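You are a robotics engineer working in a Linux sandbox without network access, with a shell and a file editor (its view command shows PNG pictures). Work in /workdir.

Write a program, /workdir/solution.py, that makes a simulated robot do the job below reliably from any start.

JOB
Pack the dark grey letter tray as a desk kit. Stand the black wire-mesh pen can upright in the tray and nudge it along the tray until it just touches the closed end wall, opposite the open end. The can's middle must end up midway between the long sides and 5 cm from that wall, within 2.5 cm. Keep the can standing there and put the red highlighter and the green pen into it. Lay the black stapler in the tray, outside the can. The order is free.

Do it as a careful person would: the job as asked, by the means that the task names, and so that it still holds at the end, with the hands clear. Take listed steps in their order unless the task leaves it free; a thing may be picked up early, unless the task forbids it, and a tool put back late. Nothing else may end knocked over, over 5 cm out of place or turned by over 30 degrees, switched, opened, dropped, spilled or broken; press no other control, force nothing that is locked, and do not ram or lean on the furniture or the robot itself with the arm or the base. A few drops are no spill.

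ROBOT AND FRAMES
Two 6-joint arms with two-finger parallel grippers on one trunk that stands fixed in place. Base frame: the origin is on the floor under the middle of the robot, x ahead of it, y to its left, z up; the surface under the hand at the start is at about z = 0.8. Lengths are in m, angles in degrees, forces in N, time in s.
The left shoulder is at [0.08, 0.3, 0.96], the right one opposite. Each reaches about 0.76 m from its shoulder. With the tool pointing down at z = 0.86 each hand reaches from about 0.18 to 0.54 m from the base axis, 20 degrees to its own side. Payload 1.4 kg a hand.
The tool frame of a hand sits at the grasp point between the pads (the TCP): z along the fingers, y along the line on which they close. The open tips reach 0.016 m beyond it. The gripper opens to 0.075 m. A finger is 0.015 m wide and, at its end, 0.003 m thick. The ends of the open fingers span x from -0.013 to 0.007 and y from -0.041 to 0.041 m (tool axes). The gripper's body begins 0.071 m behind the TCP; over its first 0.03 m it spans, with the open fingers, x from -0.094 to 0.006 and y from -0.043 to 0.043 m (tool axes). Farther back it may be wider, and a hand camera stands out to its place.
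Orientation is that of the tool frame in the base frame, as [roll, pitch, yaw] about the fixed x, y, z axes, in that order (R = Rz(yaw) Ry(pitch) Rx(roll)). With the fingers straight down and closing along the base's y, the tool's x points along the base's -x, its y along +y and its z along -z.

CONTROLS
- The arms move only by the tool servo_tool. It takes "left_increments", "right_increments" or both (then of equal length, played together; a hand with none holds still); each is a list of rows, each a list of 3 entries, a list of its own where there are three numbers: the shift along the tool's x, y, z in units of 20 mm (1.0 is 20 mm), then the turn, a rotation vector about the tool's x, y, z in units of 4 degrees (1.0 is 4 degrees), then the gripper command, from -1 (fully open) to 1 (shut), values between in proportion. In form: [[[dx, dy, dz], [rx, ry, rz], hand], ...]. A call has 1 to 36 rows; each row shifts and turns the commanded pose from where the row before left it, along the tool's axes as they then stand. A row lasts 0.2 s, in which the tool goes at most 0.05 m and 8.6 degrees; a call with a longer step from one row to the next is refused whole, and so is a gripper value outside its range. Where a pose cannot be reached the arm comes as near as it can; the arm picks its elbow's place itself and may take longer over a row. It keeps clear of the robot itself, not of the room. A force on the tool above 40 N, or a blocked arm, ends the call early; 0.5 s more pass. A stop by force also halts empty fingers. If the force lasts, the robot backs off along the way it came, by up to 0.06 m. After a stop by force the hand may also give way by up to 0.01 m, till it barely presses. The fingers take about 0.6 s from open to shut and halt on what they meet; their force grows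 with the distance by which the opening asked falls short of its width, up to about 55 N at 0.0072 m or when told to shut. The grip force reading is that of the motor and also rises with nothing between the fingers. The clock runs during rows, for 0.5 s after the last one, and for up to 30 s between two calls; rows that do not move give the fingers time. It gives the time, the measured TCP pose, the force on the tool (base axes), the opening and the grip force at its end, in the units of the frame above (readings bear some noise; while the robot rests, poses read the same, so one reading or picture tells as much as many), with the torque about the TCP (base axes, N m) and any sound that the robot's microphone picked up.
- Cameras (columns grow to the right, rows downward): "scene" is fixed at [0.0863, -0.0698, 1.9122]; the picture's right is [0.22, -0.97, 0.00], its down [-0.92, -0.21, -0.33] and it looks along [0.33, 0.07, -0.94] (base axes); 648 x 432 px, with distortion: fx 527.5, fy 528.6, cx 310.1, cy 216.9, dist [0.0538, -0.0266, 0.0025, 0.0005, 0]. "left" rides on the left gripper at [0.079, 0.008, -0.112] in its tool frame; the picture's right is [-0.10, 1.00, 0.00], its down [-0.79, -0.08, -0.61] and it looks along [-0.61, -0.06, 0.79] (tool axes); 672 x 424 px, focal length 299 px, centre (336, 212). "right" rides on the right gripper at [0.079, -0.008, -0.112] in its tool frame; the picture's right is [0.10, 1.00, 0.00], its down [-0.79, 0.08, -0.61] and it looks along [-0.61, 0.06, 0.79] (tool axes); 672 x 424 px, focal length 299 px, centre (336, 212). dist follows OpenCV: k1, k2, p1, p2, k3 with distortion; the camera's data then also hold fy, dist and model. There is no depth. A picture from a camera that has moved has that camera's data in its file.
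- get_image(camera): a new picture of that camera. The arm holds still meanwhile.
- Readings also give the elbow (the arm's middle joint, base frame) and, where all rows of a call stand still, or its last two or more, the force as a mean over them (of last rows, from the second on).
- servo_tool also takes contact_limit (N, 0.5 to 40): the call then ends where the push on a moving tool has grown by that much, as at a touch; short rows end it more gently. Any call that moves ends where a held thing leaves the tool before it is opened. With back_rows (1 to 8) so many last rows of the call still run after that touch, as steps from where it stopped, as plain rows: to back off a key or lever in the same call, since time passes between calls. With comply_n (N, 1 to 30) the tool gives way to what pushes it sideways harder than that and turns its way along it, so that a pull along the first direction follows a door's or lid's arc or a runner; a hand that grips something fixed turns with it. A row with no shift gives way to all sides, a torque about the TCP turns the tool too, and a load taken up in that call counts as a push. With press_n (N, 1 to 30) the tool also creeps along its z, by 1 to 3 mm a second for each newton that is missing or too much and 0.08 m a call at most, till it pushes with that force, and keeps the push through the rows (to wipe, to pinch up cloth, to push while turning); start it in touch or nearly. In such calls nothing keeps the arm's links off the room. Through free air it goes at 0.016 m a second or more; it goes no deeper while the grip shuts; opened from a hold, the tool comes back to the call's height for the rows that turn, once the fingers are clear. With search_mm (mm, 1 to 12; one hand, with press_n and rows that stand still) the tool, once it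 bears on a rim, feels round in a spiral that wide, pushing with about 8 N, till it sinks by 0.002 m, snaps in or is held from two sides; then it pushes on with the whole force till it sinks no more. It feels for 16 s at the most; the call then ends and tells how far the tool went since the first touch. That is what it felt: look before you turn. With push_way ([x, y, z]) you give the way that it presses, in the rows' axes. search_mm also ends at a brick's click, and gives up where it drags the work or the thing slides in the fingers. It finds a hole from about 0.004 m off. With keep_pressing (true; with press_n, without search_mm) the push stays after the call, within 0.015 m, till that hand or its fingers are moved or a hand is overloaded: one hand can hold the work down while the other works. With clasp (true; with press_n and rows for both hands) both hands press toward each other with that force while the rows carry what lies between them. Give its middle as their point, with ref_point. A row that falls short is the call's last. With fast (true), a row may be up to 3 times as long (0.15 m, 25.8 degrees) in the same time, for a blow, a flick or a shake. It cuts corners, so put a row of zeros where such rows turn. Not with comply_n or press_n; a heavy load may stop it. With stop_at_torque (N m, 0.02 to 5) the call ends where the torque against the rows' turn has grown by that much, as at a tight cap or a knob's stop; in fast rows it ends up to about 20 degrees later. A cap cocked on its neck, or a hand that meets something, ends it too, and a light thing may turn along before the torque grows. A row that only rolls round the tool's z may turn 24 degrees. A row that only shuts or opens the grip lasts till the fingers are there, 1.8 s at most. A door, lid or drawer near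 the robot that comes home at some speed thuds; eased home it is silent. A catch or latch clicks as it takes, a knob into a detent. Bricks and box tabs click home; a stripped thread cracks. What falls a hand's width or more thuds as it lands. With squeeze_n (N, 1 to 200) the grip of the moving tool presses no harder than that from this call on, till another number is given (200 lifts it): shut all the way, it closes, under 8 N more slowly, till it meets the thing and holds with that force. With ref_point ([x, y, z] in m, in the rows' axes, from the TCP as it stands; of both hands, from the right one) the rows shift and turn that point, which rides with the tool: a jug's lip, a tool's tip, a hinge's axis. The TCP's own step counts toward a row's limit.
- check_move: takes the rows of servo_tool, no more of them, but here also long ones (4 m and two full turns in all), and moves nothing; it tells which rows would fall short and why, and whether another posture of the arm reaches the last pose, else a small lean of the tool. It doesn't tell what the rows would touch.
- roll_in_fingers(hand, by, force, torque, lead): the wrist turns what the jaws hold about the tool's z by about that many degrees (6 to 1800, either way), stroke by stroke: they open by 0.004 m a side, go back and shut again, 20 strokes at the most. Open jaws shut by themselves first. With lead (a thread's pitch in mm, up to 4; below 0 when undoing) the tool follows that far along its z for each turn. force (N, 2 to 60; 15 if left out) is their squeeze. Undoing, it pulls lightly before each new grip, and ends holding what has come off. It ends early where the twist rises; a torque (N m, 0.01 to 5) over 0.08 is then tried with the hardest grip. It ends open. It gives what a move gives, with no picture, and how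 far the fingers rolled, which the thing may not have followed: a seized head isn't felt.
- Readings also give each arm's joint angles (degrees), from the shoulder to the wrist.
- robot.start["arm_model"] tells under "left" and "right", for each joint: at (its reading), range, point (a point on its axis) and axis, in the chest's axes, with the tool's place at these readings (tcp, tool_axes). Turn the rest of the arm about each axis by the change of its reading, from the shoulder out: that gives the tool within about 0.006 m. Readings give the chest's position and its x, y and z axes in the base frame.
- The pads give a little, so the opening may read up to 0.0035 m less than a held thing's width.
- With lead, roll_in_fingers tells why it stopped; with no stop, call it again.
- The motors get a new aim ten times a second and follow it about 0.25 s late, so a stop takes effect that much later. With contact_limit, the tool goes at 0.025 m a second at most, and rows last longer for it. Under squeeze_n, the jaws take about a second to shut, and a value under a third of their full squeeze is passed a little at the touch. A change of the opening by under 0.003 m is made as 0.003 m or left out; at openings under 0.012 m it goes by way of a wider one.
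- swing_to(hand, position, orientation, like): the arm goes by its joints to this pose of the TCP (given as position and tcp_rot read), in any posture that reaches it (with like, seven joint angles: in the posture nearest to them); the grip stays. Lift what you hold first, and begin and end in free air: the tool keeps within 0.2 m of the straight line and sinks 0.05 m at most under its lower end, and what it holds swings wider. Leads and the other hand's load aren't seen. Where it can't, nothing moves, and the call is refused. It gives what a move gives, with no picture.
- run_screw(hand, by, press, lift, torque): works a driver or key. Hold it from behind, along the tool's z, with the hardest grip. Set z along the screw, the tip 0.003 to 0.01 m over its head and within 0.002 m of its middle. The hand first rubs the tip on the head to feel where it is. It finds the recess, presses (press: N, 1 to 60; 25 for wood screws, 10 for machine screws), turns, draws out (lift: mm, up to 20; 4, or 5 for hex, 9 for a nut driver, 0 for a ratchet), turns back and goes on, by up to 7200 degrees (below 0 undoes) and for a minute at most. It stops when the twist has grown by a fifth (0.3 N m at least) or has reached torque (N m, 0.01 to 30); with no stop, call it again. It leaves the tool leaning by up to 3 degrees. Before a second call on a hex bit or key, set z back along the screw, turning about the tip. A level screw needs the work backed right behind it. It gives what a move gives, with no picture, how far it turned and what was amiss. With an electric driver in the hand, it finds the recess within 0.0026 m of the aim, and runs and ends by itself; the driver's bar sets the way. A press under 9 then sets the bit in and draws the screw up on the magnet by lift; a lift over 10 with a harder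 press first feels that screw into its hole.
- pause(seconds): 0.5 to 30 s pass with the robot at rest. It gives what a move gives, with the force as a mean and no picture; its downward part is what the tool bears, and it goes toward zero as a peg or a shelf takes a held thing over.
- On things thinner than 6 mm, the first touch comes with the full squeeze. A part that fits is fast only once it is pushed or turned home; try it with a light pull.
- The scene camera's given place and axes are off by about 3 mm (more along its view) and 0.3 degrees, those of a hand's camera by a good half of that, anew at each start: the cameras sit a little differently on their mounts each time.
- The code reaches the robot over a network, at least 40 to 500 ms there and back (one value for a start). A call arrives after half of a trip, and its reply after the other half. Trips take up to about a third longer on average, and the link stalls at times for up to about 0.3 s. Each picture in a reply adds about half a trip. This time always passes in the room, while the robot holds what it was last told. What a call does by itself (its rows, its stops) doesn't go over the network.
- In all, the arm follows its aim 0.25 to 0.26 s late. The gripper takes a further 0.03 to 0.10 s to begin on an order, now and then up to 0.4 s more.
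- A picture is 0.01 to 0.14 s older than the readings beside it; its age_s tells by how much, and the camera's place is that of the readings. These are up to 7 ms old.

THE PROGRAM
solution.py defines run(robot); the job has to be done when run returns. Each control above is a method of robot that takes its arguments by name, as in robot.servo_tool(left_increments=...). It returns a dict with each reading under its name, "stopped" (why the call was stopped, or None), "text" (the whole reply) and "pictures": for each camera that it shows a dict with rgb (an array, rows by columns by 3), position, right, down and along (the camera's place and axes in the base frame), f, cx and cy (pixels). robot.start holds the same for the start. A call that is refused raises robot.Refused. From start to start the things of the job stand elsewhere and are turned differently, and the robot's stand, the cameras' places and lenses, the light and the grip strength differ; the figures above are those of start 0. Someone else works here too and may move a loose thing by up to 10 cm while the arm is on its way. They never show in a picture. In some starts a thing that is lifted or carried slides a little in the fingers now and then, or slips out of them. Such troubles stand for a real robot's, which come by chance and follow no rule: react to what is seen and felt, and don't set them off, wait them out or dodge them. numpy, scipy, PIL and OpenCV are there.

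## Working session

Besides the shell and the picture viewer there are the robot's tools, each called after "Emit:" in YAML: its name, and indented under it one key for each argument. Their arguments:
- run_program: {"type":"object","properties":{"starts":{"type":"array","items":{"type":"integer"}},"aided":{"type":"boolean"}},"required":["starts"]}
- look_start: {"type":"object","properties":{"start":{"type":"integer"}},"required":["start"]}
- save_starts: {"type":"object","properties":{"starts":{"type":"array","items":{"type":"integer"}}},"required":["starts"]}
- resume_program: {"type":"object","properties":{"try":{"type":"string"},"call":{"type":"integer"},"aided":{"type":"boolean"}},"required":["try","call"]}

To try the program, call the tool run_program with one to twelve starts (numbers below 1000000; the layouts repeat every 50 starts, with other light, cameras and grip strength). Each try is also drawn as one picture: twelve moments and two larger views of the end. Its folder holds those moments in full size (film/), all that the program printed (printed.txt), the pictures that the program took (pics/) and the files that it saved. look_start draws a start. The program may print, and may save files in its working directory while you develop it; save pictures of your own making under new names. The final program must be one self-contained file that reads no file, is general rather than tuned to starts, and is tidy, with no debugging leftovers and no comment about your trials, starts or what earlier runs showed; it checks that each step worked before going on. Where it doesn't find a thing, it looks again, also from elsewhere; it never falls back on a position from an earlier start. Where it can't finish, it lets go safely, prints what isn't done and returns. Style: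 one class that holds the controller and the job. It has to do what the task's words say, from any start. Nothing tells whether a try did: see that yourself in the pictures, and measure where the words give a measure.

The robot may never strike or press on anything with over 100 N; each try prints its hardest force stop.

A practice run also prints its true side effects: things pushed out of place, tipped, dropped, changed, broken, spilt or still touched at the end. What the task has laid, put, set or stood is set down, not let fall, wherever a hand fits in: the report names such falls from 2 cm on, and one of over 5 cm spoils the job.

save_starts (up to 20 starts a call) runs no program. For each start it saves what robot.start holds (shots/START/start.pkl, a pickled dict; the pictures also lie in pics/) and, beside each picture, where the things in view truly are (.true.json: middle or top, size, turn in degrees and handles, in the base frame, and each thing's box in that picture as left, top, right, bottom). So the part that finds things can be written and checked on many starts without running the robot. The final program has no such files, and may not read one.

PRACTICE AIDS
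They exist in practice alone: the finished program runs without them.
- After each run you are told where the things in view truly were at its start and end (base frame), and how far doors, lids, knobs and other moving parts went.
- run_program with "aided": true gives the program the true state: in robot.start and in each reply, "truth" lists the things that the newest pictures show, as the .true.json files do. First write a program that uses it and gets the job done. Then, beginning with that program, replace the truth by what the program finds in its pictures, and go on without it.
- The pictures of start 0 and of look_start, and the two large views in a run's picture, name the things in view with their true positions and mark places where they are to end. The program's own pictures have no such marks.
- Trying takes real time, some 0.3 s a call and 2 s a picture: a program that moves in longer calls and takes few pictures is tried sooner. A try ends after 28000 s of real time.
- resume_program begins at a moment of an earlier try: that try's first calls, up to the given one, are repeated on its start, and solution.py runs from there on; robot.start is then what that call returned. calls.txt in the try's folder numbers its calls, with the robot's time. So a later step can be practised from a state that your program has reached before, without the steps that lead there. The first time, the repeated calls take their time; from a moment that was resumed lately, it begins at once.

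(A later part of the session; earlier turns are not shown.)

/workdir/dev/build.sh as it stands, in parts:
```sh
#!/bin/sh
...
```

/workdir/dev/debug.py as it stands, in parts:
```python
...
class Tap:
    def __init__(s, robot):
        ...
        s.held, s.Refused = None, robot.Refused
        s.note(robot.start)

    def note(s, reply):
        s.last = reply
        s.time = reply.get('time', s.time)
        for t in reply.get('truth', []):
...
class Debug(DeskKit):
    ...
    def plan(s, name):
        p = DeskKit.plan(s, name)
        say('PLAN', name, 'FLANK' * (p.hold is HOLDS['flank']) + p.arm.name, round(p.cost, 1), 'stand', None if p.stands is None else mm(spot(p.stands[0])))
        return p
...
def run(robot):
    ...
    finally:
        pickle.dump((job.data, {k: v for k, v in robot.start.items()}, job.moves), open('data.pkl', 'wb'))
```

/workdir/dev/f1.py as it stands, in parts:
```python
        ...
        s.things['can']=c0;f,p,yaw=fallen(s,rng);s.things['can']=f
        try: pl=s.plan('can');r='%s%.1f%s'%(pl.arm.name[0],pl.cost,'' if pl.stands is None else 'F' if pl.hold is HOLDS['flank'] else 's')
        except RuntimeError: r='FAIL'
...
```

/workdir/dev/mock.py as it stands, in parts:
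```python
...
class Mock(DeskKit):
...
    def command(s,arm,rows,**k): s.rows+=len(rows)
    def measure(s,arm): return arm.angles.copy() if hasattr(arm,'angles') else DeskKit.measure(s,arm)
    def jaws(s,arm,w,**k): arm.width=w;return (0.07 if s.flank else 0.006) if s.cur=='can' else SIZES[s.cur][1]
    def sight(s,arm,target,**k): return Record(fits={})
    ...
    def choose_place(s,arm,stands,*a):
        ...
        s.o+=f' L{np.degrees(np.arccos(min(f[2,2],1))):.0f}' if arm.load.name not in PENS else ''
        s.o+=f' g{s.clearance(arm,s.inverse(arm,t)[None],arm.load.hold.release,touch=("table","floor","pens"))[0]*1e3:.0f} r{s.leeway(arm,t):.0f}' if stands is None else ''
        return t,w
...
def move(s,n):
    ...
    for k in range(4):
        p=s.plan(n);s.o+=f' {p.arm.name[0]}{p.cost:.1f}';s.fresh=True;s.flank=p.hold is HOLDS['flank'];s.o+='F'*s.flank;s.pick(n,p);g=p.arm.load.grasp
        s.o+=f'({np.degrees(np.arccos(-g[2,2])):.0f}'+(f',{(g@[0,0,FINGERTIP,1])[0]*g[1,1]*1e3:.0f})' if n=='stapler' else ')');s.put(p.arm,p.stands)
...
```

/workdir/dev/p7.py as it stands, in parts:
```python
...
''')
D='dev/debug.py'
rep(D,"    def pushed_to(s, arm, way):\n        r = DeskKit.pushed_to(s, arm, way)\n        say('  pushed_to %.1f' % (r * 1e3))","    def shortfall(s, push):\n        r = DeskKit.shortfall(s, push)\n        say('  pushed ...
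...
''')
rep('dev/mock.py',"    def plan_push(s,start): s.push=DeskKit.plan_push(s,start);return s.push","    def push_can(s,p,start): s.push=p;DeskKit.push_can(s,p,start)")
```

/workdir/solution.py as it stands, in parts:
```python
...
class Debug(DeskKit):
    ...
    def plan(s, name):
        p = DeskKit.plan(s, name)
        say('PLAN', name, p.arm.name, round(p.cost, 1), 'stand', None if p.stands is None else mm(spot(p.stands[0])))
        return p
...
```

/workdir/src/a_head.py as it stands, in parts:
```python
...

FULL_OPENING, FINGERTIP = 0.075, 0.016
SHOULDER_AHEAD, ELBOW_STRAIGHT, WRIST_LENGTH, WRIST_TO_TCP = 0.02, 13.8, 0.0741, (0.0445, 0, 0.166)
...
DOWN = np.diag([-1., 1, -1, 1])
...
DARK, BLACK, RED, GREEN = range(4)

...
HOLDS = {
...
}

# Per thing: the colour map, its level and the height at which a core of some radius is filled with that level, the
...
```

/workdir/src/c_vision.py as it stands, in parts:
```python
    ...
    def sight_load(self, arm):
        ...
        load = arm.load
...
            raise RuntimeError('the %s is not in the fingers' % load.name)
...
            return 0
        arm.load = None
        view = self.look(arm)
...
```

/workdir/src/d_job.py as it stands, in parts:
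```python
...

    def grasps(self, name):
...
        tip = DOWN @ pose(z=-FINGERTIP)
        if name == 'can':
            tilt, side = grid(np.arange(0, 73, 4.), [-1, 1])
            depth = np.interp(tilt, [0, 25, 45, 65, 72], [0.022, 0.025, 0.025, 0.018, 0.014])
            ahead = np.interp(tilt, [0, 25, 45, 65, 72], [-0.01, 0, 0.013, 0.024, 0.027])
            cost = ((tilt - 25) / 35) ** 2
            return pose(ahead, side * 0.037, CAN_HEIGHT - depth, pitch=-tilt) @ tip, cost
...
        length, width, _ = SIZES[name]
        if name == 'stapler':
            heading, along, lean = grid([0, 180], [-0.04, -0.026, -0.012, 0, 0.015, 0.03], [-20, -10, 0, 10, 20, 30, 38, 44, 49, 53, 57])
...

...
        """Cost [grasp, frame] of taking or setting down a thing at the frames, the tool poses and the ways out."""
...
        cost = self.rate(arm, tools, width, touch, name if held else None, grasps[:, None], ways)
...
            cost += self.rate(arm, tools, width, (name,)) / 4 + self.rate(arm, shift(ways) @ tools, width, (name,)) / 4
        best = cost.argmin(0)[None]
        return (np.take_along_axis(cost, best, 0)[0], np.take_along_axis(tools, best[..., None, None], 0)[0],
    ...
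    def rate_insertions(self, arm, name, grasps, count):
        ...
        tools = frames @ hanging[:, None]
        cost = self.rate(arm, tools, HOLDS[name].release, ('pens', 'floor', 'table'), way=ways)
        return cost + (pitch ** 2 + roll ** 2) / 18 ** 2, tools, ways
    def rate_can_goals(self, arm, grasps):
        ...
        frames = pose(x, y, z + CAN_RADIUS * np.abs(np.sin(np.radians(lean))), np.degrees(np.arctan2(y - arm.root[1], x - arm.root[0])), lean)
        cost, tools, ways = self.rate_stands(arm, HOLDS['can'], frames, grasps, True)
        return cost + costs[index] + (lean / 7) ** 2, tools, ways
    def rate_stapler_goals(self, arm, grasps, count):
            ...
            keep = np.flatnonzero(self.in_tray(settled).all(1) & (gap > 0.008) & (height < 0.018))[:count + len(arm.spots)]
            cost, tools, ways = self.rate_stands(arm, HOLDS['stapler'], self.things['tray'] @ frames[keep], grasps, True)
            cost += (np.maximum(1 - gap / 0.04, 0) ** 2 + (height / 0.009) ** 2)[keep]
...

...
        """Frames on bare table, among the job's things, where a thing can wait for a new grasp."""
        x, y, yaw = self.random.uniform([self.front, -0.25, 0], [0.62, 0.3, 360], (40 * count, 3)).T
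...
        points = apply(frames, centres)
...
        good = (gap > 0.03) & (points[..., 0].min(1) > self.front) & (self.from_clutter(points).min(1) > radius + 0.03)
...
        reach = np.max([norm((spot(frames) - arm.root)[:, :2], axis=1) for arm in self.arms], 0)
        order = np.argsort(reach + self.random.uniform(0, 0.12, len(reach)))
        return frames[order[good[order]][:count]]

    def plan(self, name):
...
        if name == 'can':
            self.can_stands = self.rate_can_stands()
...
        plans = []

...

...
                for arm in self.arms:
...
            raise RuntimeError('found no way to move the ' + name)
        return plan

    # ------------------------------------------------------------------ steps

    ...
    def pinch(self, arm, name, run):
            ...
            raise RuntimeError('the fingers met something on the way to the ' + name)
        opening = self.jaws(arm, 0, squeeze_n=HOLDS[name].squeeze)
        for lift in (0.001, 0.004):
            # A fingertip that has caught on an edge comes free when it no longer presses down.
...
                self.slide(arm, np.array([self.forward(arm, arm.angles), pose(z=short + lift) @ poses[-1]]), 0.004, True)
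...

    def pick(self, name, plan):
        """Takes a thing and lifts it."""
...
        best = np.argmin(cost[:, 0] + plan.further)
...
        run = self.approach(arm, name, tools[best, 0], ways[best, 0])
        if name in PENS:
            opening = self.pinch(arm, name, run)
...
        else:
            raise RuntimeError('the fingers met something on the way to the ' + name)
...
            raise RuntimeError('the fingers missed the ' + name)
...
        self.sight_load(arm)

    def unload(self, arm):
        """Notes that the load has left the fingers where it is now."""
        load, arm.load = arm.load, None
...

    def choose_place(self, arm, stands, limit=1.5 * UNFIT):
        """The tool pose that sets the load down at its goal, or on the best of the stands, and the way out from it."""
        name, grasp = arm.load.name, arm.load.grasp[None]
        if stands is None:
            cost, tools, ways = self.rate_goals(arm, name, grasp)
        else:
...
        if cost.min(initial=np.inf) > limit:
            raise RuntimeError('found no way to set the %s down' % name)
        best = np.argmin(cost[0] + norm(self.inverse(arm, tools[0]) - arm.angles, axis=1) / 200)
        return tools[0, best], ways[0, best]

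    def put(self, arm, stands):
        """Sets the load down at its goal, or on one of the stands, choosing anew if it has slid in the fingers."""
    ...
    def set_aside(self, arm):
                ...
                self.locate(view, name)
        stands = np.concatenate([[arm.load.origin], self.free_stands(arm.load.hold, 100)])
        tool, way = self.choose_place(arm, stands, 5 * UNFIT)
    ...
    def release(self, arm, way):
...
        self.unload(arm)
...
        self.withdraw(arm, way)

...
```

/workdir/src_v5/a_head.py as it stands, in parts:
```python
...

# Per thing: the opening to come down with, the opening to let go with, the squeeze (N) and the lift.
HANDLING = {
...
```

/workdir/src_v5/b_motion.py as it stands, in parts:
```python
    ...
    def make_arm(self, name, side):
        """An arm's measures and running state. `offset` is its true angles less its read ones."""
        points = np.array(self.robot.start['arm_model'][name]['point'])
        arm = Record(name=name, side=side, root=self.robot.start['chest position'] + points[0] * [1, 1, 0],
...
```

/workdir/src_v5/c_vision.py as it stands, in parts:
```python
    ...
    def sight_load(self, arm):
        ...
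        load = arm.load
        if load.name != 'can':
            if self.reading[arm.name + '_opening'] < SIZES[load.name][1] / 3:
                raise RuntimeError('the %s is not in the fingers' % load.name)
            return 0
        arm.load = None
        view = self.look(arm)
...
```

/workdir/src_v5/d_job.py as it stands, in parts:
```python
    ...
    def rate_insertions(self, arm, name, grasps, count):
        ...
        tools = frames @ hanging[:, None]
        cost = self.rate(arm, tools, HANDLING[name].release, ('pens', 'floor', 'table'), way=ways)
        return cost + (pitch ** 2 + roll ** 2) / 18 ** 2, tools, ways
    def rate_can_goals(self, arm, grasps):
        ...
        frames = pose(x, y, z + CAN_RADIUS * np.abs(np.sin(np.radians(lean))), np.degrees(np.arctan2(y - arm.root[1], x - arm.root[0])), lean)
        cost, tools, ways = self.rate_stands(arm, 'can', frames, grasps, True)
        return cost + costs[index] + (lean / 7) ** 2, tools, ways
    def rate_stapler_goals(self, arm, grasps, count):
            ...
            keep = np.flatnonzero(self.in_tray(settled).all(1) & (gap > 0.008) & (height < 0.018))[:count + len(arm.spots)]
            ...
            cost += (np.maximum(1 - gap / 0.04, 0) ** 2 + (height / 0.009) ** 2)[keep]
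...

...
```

```bash
cd /workdir && ls -d src_v* && diff -rq src src_v5; cat > dev/p10.py <<'E'
import sys;sys.path.insert(0,'dev')
from ed import *
cut(H,'# Per thing: the opening to come down','FULL_OPENING, FINGERTIP','')
rep(H,'''DARK, BLACK, RED, GREEN = range(4)
''','''LYING = np.array([[0, 0, 1, -CAN_HEIGHT / 2], [0, 1, 0, 0], [-1, 0, 0, CAN_RADIUS], [0, 0, 0, 1]])
DARK, BLACK, RED, GREEN = range(4)

# Per hold: the thing, how it rests and may be spun about its z, the openings to come down and to let go with, the
# range of the opening around it, the squeeze (N) and the lift. The can is wider than the fingers open, so it is
# taken by its rim or, when it has fallen over, by its upper flank.
HOLDS = {
    'can': Record(thing='can', rest=np.eye(4), spins=range(0, 360, 12), opening=0.052, release=0.036,
                  span=(0.001, 0.02), squeeze=35, lift=0.09),
    'flank': Record(thing='can', rest=LYING, spins=range(-16, 17, 8), opening=FULL_OPENING, release=FULL_OPENING,
                    span=(0.055, 0.08), squeeze=25, lift=0.09),
    'highlighter': Record(thing='highlighter', rest=np.eye(4), spins=[0], opening=0.042, release=0.036,
                          span=(0.009, 0.024), squeeze=25, lift=0.07),
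    'pen': Record(thing='pen', rest=np.eye(4), spins=[0], opening=0.036, release=0.03,
                  span=(0.003, 0.017), squeeze=25, lift=0.07),
    'stapler': Record(thing='stapler', rest=np.eye(4), spins=[0], opening=0.07, release=0.058,
                      span=(0.029, 0.045), squeeze=45, lift=0.09),
}
''')
cut(J,'    def grasps(self','        length, width, _ = SIZES[name]\n        if name == \'stapler\'','''    def grasps(self, name):
        """The tool poses of a hold in the thing's frame, and what each costs."""
        tip = DOWN @ pose(z=-FINGERTIP)
        if name == 'can':
            tilt, side = grid(np.arange(0, 73, 4.), [-1, 1])
            depth = np.interp(tilt, [0, 25, 45, 65, 72], [0.022, 0.025, 0.025, 0.018, 0.014])
            ahead = np.interp(tilt, [0, 25, 45, 65, 72], [-0.01, 0, 0.013, 0.024, 0.027])
            cost = ((tilt - 25) / 35) ** 2
            return pose(ahead, side * 0.037, CAN_HEIGHT - depth, pitch=-tilt) @ tip, cost
        if name == 'flank':
            heading, lean = grid([0, 180], np.arange(-20, 51, 10.))
            height = CAN_RADIUS + 0.014 + 0.006 * np.abs(np.sin(np.radians(lean)))
            return inv(LYING) @ pose(x=-0.006, yaw=heading) @ pose(z=height, pitch=-lean) @ tip, 2 + (lean / 30) ** 2
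''')
cut(J,'    def rate_stands(','        best = cost.argmin(0)[None]','''    def rate_stands(self, arm, hold, frames, grasps, held):
        """Cost [grasp, frame] of taking or setting down a thing at the frames, the tool poses and the ways out."""
        name, level = hold.thing, upright(frames @ inv(hold.rest))
        tools = frames @ pose(yaw=hold.spins)[:, None, None] @ grasps[:, None]
        ways = hold.lift * np.where(level[:, None], [0, 0, 1], 0.6 * frames[:, :3, 2] + [0, 0, 0.2])
        width, touch = hold.release if held else hold.opening, ('table', 'floor', name)
        cost = self.rate(arm, tools, width, touch, name if held else None, grasps[:, None], ways)
        if not level.all():
            cost += self.rate(arm, tools, width, (name,)) / 4 + self.rate(arm, shift(ways) @ tools, width, (name,)) / 4
''')
rep(J,"self.rate(arm, tools, HANDLING[name].release, ('pens'","self.rate(arm, tools, HOLDS[name].release, ('pens'")
rep(J,"self.rate_stands(arm, 'can', frames, grasps, True)","self.rate_stands(arm, HOLDS['can'], frames, grasps, True)")
rep(J,"self.rate_stands(arm, 'stapler', self.things","self.rate_stands(arm, HOLDS['stapler'], self.things")
cut(J,'    def free_stands(','    # ------------------------------------------------------------------ steps','''    def free_stands(self, hold, count):
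        """Frames on bare table, among the job's things, where a thing can wait for a new grasp."""
        x, y, yaw = self.random.uniform([self.front, -0.25, 0], [0.62, 0.3, 360], (40 * count, 3)).T
        frames = pose(x, y, TABLE, yaw) @ hold.rest
        centres, radius = self.balls(hold.thing)
        points = apply(frames, centres)
        gap = self.distance(points, ('table', hold.thing)).min(1) - radius
        good = (gap > 0.03) & (points[..., 0].min(1) > self.front) & (self.from_clutter(points).min(1) > radius + 0.03)
        good &= frames[:, 0, 2] < 0.3
        reach = np.max([norm((spot(frames) - arm.root)[:, :2], axis=1) for arm in self.arms], 0)
        order = np.argsort(reach + self.random.uniform(0, 0.12, len(reach)))
        return frames[order[good[order]][:count]]

    def plan(self, name):
        """The arm and the hold to take a thing, the grasps with their further costs, and a place to wait if needed."""
        place, (grasps, own) = self.things[name][None], self.grasps(name)
        if name == 'can':
            self.can_stands = self.rate_can_stands()
        goals = [own + self.rate_goals(arm, name, grasps)[0].min(1, initial=np.inf) for arm in self.arms]
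        plans = []

        def offer(arm, hold, grasps, further, stands=None):
            cost = (self.rate_stands(arm, hold, place, grasps, False)[0] + further).min(0)
            plans.append(Record(cost=cost.min(), arm=arm, hold=hold, grasps=grasps, further=further[:, cost.argmin()],
                                stands=stands if stands is None else stands[[cost.argmin()]]))

        for arm, goal in zip(self.arms, goals):
            offer(arm, HOLDS[name], grasps, goal[:, None])
        for first in [name] + ['flank'] * (not upright(place[0])):
            stands = self.free_stands(HOLDS[first], 30 if name == 'can' else 250)
            if len(stands) and min(plan.cost for plan in plans) > 3:
                second = np.min([goal[:, None] + self.rate_stands(arm, HOLDS[name], stands, grasps, False)[0]
                                 for arm, goal in zip(self.arms, goals)], (0, 1))
                firsts, costs = self.grasps(first)
                for arm in self.arms:
                    rates = self.rate_stands(arm, HOLDS[first], stands, firsts, False)[0]
                    offer(arm, HOLDS[first], firsts, costs[:, None] + rates + second + 1.5, stands)
        plan = min(plans, key=lambda plan: plan.cost)
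        if plan.cost > 1.5 * UNFIT:
            raise RuntimeError('found no way to move the ' + name)
        return plan

''')
rep(J,"squeeze_n=HANDLING[name].squeeze)","squeeze_n=HOLDS[name].squeeze)")
rep(J,"if opening > SIZES[name][1] + 0.007:","if opening > HOLDS[name].span[1]:")
cut(J,'    def pick(self','    def put(self','''    def pick(self, name, plan):
        """Takes a thing and lifts it."""
        arm, hold = plan.arm, plan.hold
        cost, tools, ways = self.rate_stands(arm, hold, self.things[name][None], plan.grasps, False)
        best = np.argmin(cost[:, 0] + plan.further)
        self.jaws(arm, hold.opening)
        run = self.approach(arm, name, tools[best, 0], ways[best, 0])
        if name in PENS:
            opening = self.pinch(arm, name, run)
        elif self.descend(arm, name, run, 0.008 * (hold is HOLDS['flank'])) < 0.014:
            opening = self.jaws(arm, 0, squeeze_n=hold.squeeze)
        else:
            raise RuntimeError('the fingers met something on the way to the ' + name)
        if not hold.span[0] < opening < hold.span[1]:
            self.jaws(arm, hold.opening)
            raise RuntimeError('the fingers missed the ' + name)
        grasp = plan.grasps[best]
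        arm.load = Record(name=name, hold=hold, grasp=grasp, planned=grasp, origin=self.things[name])
        self.withdraw(arm, [0, 0, hold.lift])
        self.sight_load(arm)

    def unload(self, arm):
        """Notes that the load has left the fingers where it is now."""
        load, arm.load = arm.load, None
        frame = self.forward(arm, self.measure(arm)) @ inv(load.grasp)
        middle = apply(frame, self.balls(load.name)[0]).mean(0)
        height = TABLE + TRAY_FLOOR * self.in_tray(middle[None])[0]
        self.things[load.name] = pose(*middle[:2], height, bearing(frame[:3, :3] @ load.hold.rest[0, :3])) @ load.hold.rest

    def choose_place(self, arm, stands, limit=1.5 * UNFIT):
        """The tool pose that sets the load down at its goal, or on the best of the stands, and the way out from it."""
        name, grasp = arm.load.name, arm.load.grasp[None]
        if stands is None:
            cost, tools, ways = self.rate_goals(arm, name, grasp)
        else:
            cost, tools, ways = self.rate_stands(arm, arm.load.hold, stands, grasp, True)
        if cost.min(initial=np.inf) > limit:
            raise RuntimeError('found no way to set the %s down' % name)
        best = np.argmin(cost[0] + norm(self.inverse(arm, tools[0]) - arm.angles, axis=1) / 200)
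        return tools[0, best], ways[0, best]

''')
rep(J,"self.free_stands(arm.load.name, 100)","self.free_stands(arm.load.hold, 100)")
rep(J,'''        name = arm.load.name
        self.unload(arm)
        self.jaws(arm, HANDLING[name].release)
''','''        """Opens the fingers and draws them off the load."""
        opening = arm.load.hold.release
        self.unload(arm)
        self.jaws(arm, opening)
''')
rep(V,'''        if load.name != 'can':
            if self.reading[arm.name + '_opening'] < SIZES[load.name][1] / 3:
                raise RuntimeError('the %s is not in the fingers' % load.name)
            return 0
''','''        if self.reading[arm.name + '_opening'] < load.hold.span[0]:
            raise RuntimeError('the %s is not in the fingers' % load.name)
        if load.hold is not HOLDS['can']:
            return 0
''')
rep('dev/mock.py','HANDLING[arm.load.name].release','arm.load.hold.release')
rep('dev/mock.py',"return 0.006 if s.cur=='can' else SIZES[s.cur][1]","return (0.07 if s.flank else 0.006) if s.cur=='can' else SIZES[s.cur][1]")
rep('dev/mock.py',"s.fresh=True;","s.fresh=True;s.flank=p.hold is HOLDS['flank'];s.o+='F'*s.flank;")
rep('dev/mock.py',"    pivot=0\n","    pivot=0;flank=False\n")
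rep('dev/f1.py',"'' if pl.stands is None else 's')","'' if pl.stands is None else 'F' if pl.hold is HOLDS['flank'] else 's')")
rep('dev/debug.py',"say('PLAN', name, p.arm.name,","say('PLAN', name, 'FLANK' * (p.hold is HOLDS['flank']) + p.arm.name,")
E
python3 dev/p10.py && grep -n "HANDLING" src/*.py; export OMP_NUM_THREADS=1 OPENBLAS_NUM_THREADS=1; (timeout 560 python3 dev/f1.py 1 10 > /tmp/a.txt 2>&1 &  timeout 560 python3 dev/f1.py 2 10 > /tmp/b.txt 2>&1; wait); cat /tmp/a.txt /tmp/b.txt
```

```text
src_v1
src_v2
src_v3
src_v4
src_v5
9  | [ 655. -125.]  -11   r7.6F | [ 804. -211.]  -80   FAIL | [ 681. -150.]  -53   FAIL | [ 684. -179.] -177   l2.7
23  | [ 508. -186.]  -65   r4.1F | [ 544. -141.]  -71   r4.8F | [ 461. -175.]  101   l0.4 | [ 507. -152.]  -13   r6.7F
17  | [ 752. -145.]  152   r3.0 | [560. -99.]   23   r6.4F | [591. -96.]  155   r3.6 | [641.  57.]  123 T l6.2F
28  | [571. -78.]  -55 T FAIL | [ 581. -226.]  109   r10.6F | [521.  32.] -142 T l4.3 | [471. -20.]  -96 T r13.3F
0  | [ 606. -159.]   90   l2.8 | [ 544. -159.]   67   l1.9 | [ 515. -111.]  -17   r8.3F | [614. 102.]  -56 T l11.7F
7  | [ 516. -150.]   95   l0.6 | [490. -39.] -126   l1.2 | [ 640. -101.] -113   FAIL | [ 581. -140.]   29   r4.8F
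6  | [ 774. -300.]   22   FAIL | [ 727. -255.]  122   r2.0 | [ 786. -203.]  -45   FAIL | [ 749. -215.] -136   FAIL
22  | [ 663. -113.]   33   r6.9F | [679.  80.] -111 T FAIL | [ 717. -109.]  -13   r8.4F | [713. -54.] -162   l0.9
15  | [ 856. -195.] -153   r2.7s | [756.   6.]   20 T FAIL | [ 738. -123.]   90   FAIL | [ 812. -226.] -149   r4.0
16  | [463. -44.] -134   l1.1 | [ 557. -220.]  109   r4.4F | [ 572. -230.] -136   r4.5F | [ 614. -219.]  -20   FAIL
22  | [595. -77.]   73   r5.9F | [744. -80.] -143   r14.0 | [689.  90.] -138 T FAIL | [627. -91.] -112   FAIL
32  | [685. -79.]  -26   r7.4F | [685. -20.]    4   r9.2F | [712. 117.]  161 T FAIL | [605. -92.]  132   l0.6
23  | [ 510. -178.]   76   r4.1F | [624.  95.]   75 T l2.9 | [ 445. -147.]  -48   r5.0F | [ 545. -123.] -163   l0.6
7  | [595. -67.] -142   l0.9 | [626. 148.] -159 T l5.4F | [ 581. -125.] -118   r4.6F | [ 597. -176.]  -65   r14.4F
34  | [ 660. -182.]   88   FAIL | [ 677. -151.]   31   r6.8F | [ 587. -103.] -111   r2.7 | [640.  74.]  141 T r3.4
12  | [ 456. -256.]  -94   r2.6 | [625. -40.]  152 T r3.6 | [ 489. -351.]   55   r3.2 | [ 443. -195.]  -31   r4.4
33  | [623.  13.]    5   l6.5F | [646. 100.]  175   r3.3s | [580. 329.]  128 T l4.8F | [654. 124.]  -72   r3.8s
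6  | [ 800. -288.]  124   r2.0 | [812.  -9.]   55 T FAIL | [803.  19.]  157 T FAIL | [ 822. -290.]  129   r2.0
3  | [655. -31.] -136   l1.1 | [745.  -0.]  -24   FAIL | [696. -37.]  -22   FAIL | [717.  62.]   57   FAIL
37  | [478.  21.]  165   l1.9 | [575.  91.]  -96   l1.9 | [500.  48.]   65   l5.2F | [467.  65.]  -59   r3.0s
```

```bash
cd /workdir && python3 - <<'E'
import sys,pickle;sys.path.insert(0,'dev')
from ed import *
s=pickle.load(open('shots/8/start.pkl','rb'))
import numpy as np
m={k:{'point':np.array(s['arm_model'][k]['point']).round(5).tolist()} for k in('left','right')}
rep('dev/debug.py','''        s.note(robot.start)
''','''        s.note(robot.start)
        if 'arm_model' not in s.start or len(s.start.get('pictures', {})) < 3:
            s.start = dict(robot.start, arm_model=%r)
            s.start['pictures'] = {c: s.get_image(camera=c)['pictures'][c] for c in ('scene', 'left', 'right')}
'''%m)
rep('dev/debug.py',"{k: v for k, v in robot.start.items()}","dict(job.robot.start)")
E
dev/build.sh debug; sed -n 28,33p runs/014_start8/calls.txt; python3 -c "
import json;print(json.load(open('/workdir/runs/014_start8/pics/000_left.json')))"
```

```text
1607 solution.py
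28 87.0 s servo_tool
29 87.2 s get_image
30 89.5 s servo_tool
31 89.7 s get_image
32 91.9 s servo_tool
33 93.3 s servo_tool
{'position': [0.3195, 0.3093, 0.9961], 'right': [0.1002, 0.9949, -0.0051], 'down': [0.7798, -0.0753, 0.6214], 'along': [0.6179, -0.0663, -0.7835], 'f': 299.4, 'cx': 336.0, 'cy': 212.0, 'age_s': 0.092}
```

Emit:
resume_program:
  try: "014_start8"
  call: 40
  aided: true

```text
start 8: the program ran to its end; ended at 1232 s after 449 calls; force stops 0; side effects: letter tray was pushed out of place; picture: runs/015_start8/film.png
truly, at the start (base frame, m): pen pot middle [0.585, -0.255, 0.849], turned 53.0 degrees; letter tray top [0.596, 0.113, 0.804], turned -71.0 degrees; highlighter middle [0.483, -0.162, 0.808], turned 103.0 degrees; pen middle [0.368, -0.204, 0.805], turned -24.0 degrees; stapler middle [0.325, 0.183, 0.816], turned 60.0 degrees; stapler arm middle [0.326, 0.184, 0.841], turned to -0.0 degrees (shut 0.0, open 9.0); folded cleaning cloth middle [0.398, -0.428, 0.803], its own corners [[0.316, -0.351, 0.801], [0.316, -0.358, 0.803], [0.32, -0.358, 0.804], [0.327, -0.354, 0.805]], 27% lying open; sponge middle [0.57, -0.45, 0.816]; keyboard middle [0.455, 0.521, 0.813], turned -88.0 degrees; top letter tray middle [0.596, 0.113, 0.835], turned -71.0 degrees; blood counter tube drawer middle [0.608, 0.56, 0.902], slid to 0.0 (shut 0.0, open 0.11); tube rocker middle [0.72, -0.5, 0.852], turned -90.0 degrees; tube rocker cradle middle [0.73, -0.5, 0.894], turned to 0.0 degrees (shut -22.0, open 22.0); tube rocker power switch middle [0.631, -0.605, 0.821], turned to -12.0 degrees (shut -12.0, open 12.0); counter's lyse bottle middle [0.785, 0.385, 0.884], turned -90.0 degrees; blood counter lyse feed arm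 middle [0.801, 0.385, 0.958], turned to -0.0 degrees (shut 0.0, open 90.0)
truly, at the end (base frame, m): pen pot middle [0.687, 0.229, 0.853], turned 131.0 degrees; letter tray top [0.57, 0.186, 0.804], turned -66.0 degrees; highlighter middle [0.705, 0.231, 0.869], turned 63.0 degrees; pen middle [0.709, 0.22, 0.876], turned -177.0 degrees; stapler middle [0.481, 0.136, 0.82], turned 110.0 degrees; keyboard middle [0.455, 0.521, 0.813], turned -88.0 degrees; folded cleaning cloth middle [0.398, -0.428, 0.803], its own corners [[0.316, -0.351, 0.801], [0.316, -0.358, 0.803], [0.32, -0.358, 0.804], [0.327, -0.354, 0.805]], 27% lying open; blood counter tube drawer middle [0.608, 0.56, 0.902], slid to 0.0 (shut 0.0, open 0.11); sponge middle [0.57, -0.45, 0.816]
truly, parts that move: stapler arm turns from 0 (shut) to 9 (open) degrees: -0 at the start, -0 to -0 on the way, -0 at the end; blood counter tube drawer slides from 0 (shut) to 110 (open) mm: 0 at the start, 0 to 0 on the way, 0 at the end; tube rocker cradle turns from -22 (shut) to 22 (open) degrees: 0 at the start, 0 to 0 on the way, 0 at the end; tube rocker power switch turns from -12 (shut) to 12 (open) degrees: -12 at the start, -12 to -12 on the way, -12 at the end; blood counter lyse feed arm turns from 0 (shut) to 90 (open) degrees: -0 at the start, -0 to -0 on the way, -0 at the end; blood counter diluent feed arm turns from 0 (shut) to 90 (open) degrees: -0 at the start, -0 to -0 on the way, -0 at the end; blood counter control key slides from 0 (shut) to 2 (open) mm: -0 at the start, -0 to -0 on the way, -0 at the end; blood counter clean key slides from 0 (shut) to 2 (open) mm: -0 at the start, -0 to -0 on the way, -0 at the end
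The desk kit is packed.
```

```bash
cd /workdir && dev/lg.sh 015_start8 1 140
```

```text
SURVEY #16 tra 0.55/1.0[2 -5]-0 | can - | can^ - | can^ - | can^ - | can^ - | can^ - | can^ - | can^ 0.39/0.3[41 -58] | sta 0.89/1.0[0 -4]+0 | hig 0.63/1.0[-0 -0]+2 | pen 0.67/1.0[0 0]+1 [] 
SURVEY #32 tra 0.55/1.0[2 -5]-1 | can 0.48/1.0[-1 -1] FALLEN -90 | sta 0.89/1.0[0 -4]+0 | hig 0.63/1.0[-0 -0]+2 | pen 0.66/1.0[1 0]+0 [] can in tray [41 -154 40] true [25 -206 -13]
PLAN can right 4.3 stand None
  MOVED #42 pen pot [687 -73 840] by [6 6 -1] yaw -180.0 -177.0 tilt 90
  MOVED #44 pen pot [693 -67 839] by [-4 16 0] yaw -177.0 -171.0 tilt 91
  MOVED #45 pen pot [689 -51 839] by [-2 7 0] yaw -171.0 -169.0 tilt 91
  landed -1
the fingers missed the can
SURVEY #50 tra 0.53/1.0[2 -5]-0 | can 0.38/1.0[-2 -1] FALLEN -79 | sta 0.89/1.0[0 -4]+0 | hig 0.62/1.0[-0 -0]+2 | pen 0.66/1.0[1 0]+0 [] can in tray [39 -124 40] true [35 -178 -10]
PLAN can right 3.9 stand None
  MOVED #60 pen pot [686 -42 839] by [1 4 0] yaw -168.0 -161.0 tilt 90
  MOVED #62 pen pot [687 -38 839] by [-4 16 0] yaw -161.0 -160.0 tilt 90
  MOVED #62 letter tray [595 114 804] by [-5 16 0] yaw -71.0 -70.0 tilt None
  MOVED #63 pen pot [683 -22 839] by [-5 15 0] yaw -160.0 -159.0 tilt 90
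  MOVED #63 letter tray [590 130 804] by [-6 14 0] yaw -70.0 -69.0 tilt None
  landed -4
  MOVED #64 pen pot [678 -7 839] by [0 2 0] yaw -159.0 -159.0 tilt 90
the fingers missed the can
SURVEY #68 tra 0.50/1.0[3 -6]+0 | can 0.34/1.0[-2 -1] FALLEN -69 | sta 0.88/0.9[0 -4]+0 | hig 0.63/1.0[-0 -0]+2 | pen 0.66/1.0[1 0]+0 [] can in tray [31 -120 40] true [35 -175 -7]
PLAN can right 3.7 stand [369 -91 800]
  MOVED #75 pen pot [678 -4 840] by [-1 2 -1] yaw -159.0 -159.0 tilt 90
  MOVED #77 pen pot [677 -2 839] by [-1 6 0] yaw -159.0 -158.0 tilt 90
  MOVED #77 letter tray [583 148 804] by [-3 6 0] yaw -69.0 -68.0 tilt None
  MOVED #79 pen pot [676 4 839] by [-7 20 0] yaw -158.0 -157.0 tilt 90
  MOVED #79 letter tray [580 154 804] by [-7 18 0] yaw -68.0 -67.0 tilt None
  MOVED #80 pen pot [669 24 839] by [-3 9 0] yaw -157.0 -157.0 tilt 90
  MOVED #80 letter tray [573 172 804] by [-4 9 0] yaw -67.0 -67.0 tilt None
  landed 0
the fingers missed the can
SURVEY #85 tra 0.47/1.0[3 -7]+0 | can 0.34/0.8[-0 -2] FALLEN 112 | sta 0.85/0.9[0 -4]+1 | hig 0.63/1.0[-0 -0]+2 | pen 0.66/1.0[1 0]+1 [] can in tray [28 -218 40] true [31 -174 -8]
found no way to move the can
SURVEY #86 tra 0.48/1.0[3 -6]+0 | can 0.36/0.8[-1 -2] FALLEN 113 | sta 0.84/0.9[0 -3]+1 | hig 0.62/1.0[-0 -0]+2 | pen 0.66/1.0[1 0]+1 [] can in tray [29 -218 40] true [31 -174 -8]
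PLAN can FLANKleft 10.7 stand [430 -49 840]
  landed 0
  load #101 can 0.53/0.3 change [0 -0 -0] [0. 0. 0.]   [-7 -5 2] tilt 93/93
  MOVED #104 letter tray [569 182 804] by [0 4 0] yaw -67.0 -66.0 tilt None
  STOP #105 travel<approach<put 
the left arm STOP row 4 (left hand): slip
  MOVED #106 pen pot [307 -46 840] by [0 -8 -1] yaw -84.0 -85.0 tilt 91
SURVEY #114 tra 0.50/1.0[3 -5]+0 | can - | can^ 0.43/0.7[3 -10] FALLEN -175 | sta 0.85/0.9[-0 -3]+1 | hig 0.63/1.0[-0 -0]+2 | pen 0.66/1.0[0 0]+1 [] can in tray [-293 -132 40] true [-338 -11
PLAN can FLANKleft 5.6 stand [361 -90 840]
  MOVED #126 pen pot [306 -55 839] by [0 2 0] yaw -85.0 -85.0 tilt 91
  landed -6
  load #128 can 0.68/0.9 change [0 0 0] [0. 0. 0.]   [-1 -5 -4] tilt 90/91
  load #133 can 0.66/1.0 change [0 0 0] [0. 0. 0.]   [-7 -14 2] tilt 90/92
  landed -2
  release can [366 -29 840] yaw -179.0 tilt 90 foot 0.788
  MOVED #141 pen pot [366 -29 840] by [-3 0 0] yaw -179.0 -180.0 tilt 90
SURVEY #144 tra 0.49/1.0[3 -5]+0 | can 0.43/1.0[1 -4] FALLEN 90 | sta 0.85/0.9[-0 -3]+1 | hig 0.63/1.0[-0 -0]+2 | pen 0.67/1.0[1 0]+1 [] can in tray [-297 -154 40] true [-276 -113 -8]
PLAN can left 2.3 stand None
  landed -0
  MOVED #157 pen pot [363 -29 840] by [3 -2 0] yaw -180.0 -179.0 tilt 89
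  load #159 can 0.30/0.5 change [-1 1 4] [ 2. -2.  2.]   [5 -6 1] tilt 88/88
  load #165 can 0.54/0.6 change [1 1 1] [ 0. -0.  1.]   [3 0 4] tilt 0/3
  landed 4
  release can [625 206 854] yaw 130.0 tilt 2 foot 0.804
SURVEY #179 tra 0.49/1.0[3 -5]+0 | can^ 0.74/0.9[4 -5] | sta 0.84/0.9[-1 -4]+1 | hig 0.63/1.0[-0 -0]+2 | pen 0.66/1.0[1 0]+1  can in tray [62 -5 4] true [61 -4 4]
NUDGE from [62 -5 4] l 0.6 w56 a0
  push [-13.  38.  82.  24.  11. -41.] [588 179 887]
  landed -1
  MOVED #192 pen pot [626 207 853] by [2 -1 0] yaw 128.0 128.0 tilt 0
  MOVED #193 pen pot [628 206 853] by [42 14 0] yaw 128.0 130.0 tilt 0
  MOVED #194 pen pot [670 220 853] by [17 9 0] yaw 130.0 132.0 tilt 0
  pushed_to -2.8
SURVEY #202 tra 0.50/1.0[3 -6]+0 | can^ 0.70/0.9[2 -3] | sta 0.86/0.9[-0 -3]+1 | hig 0.62/1.0[-0 -0]+2 | pen 0.66/1.0[1 0]+1  can in tray [125 -8 4] true [124 -9 4]
PLAN stapler left 0.2 stand None
  landed -1
  load #217 stapler 0.34/0.4 change [0 0 0] [-0.  0.  0.]   [1 -5 -0] tilt 1/0
  load #222 stapler 0.66/1.0 change [0 0 0] [-0.  0.  0.]   [-6 -8 -5] tilt 1/6
  landed 1
  release stapler [480 139 827] yaw 110.0 tilt 5 foot 0.803
  MOVED #229 stapler [480 139 827] by [1 -3 -7] yaw 110.0 110.0 tilt 0
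SURVEY #240 tra 0.52/1.0[3 -6]+1 | can^ 0.69/0.8[5 -5] | sta^ - | sta^ 0.88/0.8[5 -12]+1 | hig 0.62/1.0[0 -0]+1 | pen 0.66/1.0[1 0]+1  can in tray [127 -10 4] true [124 -8 4]
PLAN highlighter right 3.1 stand [352 14 800]
  landed -4
  MOVED #253 highlighter [483 -162 808] by [-3 -1 1] yaw 103.0 104.0 tilt 1
  load #254 highlighter 0.69/0.9 change [0 0 0] [0. 0. 0.]   [3 -2 -4] slope 0/3
  load #259 highlighter 0.67/1.0 change [0 0 0] [0. 0. 0.]   [-1 -10 4] slope 0/5
  landed 2
  release highlighter [358 23 809] yaw -121.0 tilt 2 foot 0.8
SURVEY #278 tra 0.54/1.0[2 -6]+1 | can^ 0.73/0.8[4 -5] | sta^ - | sta^ 0.79/0.8[5 -11]+0 | hig 0.67/1.0[-0 -4]+1 | pen 0.66/1.0[1 0]+1  can in tray [128 -10 4] true [124 -8 4]
PLAN highlighter left 1.4 stand None
  landed -0
  STOP #293 withdraw<pick 
the left arm STOP row 6 (left hand): slip
SURVEY #302 tra 0.53/1.0[2 -6]+1 | can^ 0.77/0.9[4 -3] | sta^ 0.82/0.3[9 -19]-177 | hig 0.67/1.0[-0 -4]+0 | pen 0.66/1.0[1 0]+1  can in tray [127 -8 4] true [124 -8 4]
PLAN highlighter left 1.4 stand None
  landed 0
  load #317 highlighter 0.70/0.5 change [0 0 0] [0. 0. 0.]   [-1 -6 3] slope 0/4
  STOP #319 travel<show<approach<put 
the left arm STOP row 7 (left hand): slip
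SURVEY #334 tra 0.53/1.0[3 -6]+1 | can^ 0.80/1.0[4 -3] | sta^ - | sta^ 0.79/1.0[2 -4]+0 | hig 0.66/1.0[1 -4]-0 | pen 0.66/1.0[1 0]+1  can in tray [128 -9 4] true [124 -8 4]
PLAN highlighter left 1.5 stand None
  landed -0
  load #349 highlighter 0.83/0.2 change [0 0 0] [0. 0. 0.]   [0 -4 3] slope 1/6
  load #354 highlighter 0.65/1.0 change [0 0 0] [0. 0. 0.]   [5 2 -0] slope 87/68
  landed -4
  release highlighter [701 230 869] yaw 179.0 tilt 94 foot 0.808
  MOVED #361 highlighter [701 230 869] by [7 1 0] yaw 179.0 12.0 tilt 88
  MOVED #362 highlighter [708 231 869] by [-2 -1 0] yaw 12.0 14.0 tilt 89
SURVEY #372 tra 0.54/1.0[2 -6]+1 | can^ 0.67/0.9[3 -5] | sta^ - | sta^ 0.75/1.0[5 -6]+0 | hig - | hig^ in can | pen 0.66/1.0[1 0]+1  can in tray [126 -9 4] true [124 -8 4]
PLAN pen right 1.6 stand [341 45 800]
  landed -4
  MOVED #385 pen [368 -204 805] by [-1 -2 0] yaw -24.0 -24.0 tilt 17
  load #386 pen 0.79/1.0 change [0 0 0] [0. 0. 0.]   [2 1 -5] slope 0/3
  load #391 pen 0.89/1.0 change [0 0 0] [0. 0. 0.]   [1 -6 3] slope 3/7
  landed 1
  release pen [341 51 806] yaw 77.0 tilt 17 foot 0.798
SURVEY #410 tra 0.52/1.0[3 -6]+1 | can^ 0.65/0.9[4 -4] | sta^ - | sta^ 0.72/1.0[5 -6]+1 | hig - | hig^ in can | pen 0.75/1.0[-0 -4]-1  can in tray [126 -9 4] true [124 -8 4]
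PLAN pen left 0.2 stand None
  landed 1
  load #425 pen 0.77/0.9 change [-0 0 0] [0. 0. 0.]   [1 -5 4] slope 0/3
  load #431 pen 0.84/1.0 change [-0 0 0] [0. 0. 0.]   [3 1 -1] slope 89/75
  landed -4
  release pen [689 218 880] yaw 139.0 tilt 89 foot 0.809
  MOVED #438 pen [689 218 880] by [19 0 -4] yaw 139.0 177.0 tilt 75
  MOVED #439 pen [708 218 876] by [1 2 0] yaw 177.0 -177.0 tilt 74
SURVEY #449 tra 0.54/1.0[2 -6]+1 | can^ 0.62/1.0[3 -5] | sta^ - | sta^ 0.76/1.0[4 -6]+0 | hig - | hig^ in can | pen - | pen^ in can  can in tray [126 -9 4] true [124 -8 4]
PRINT The desk kit is packed.
```

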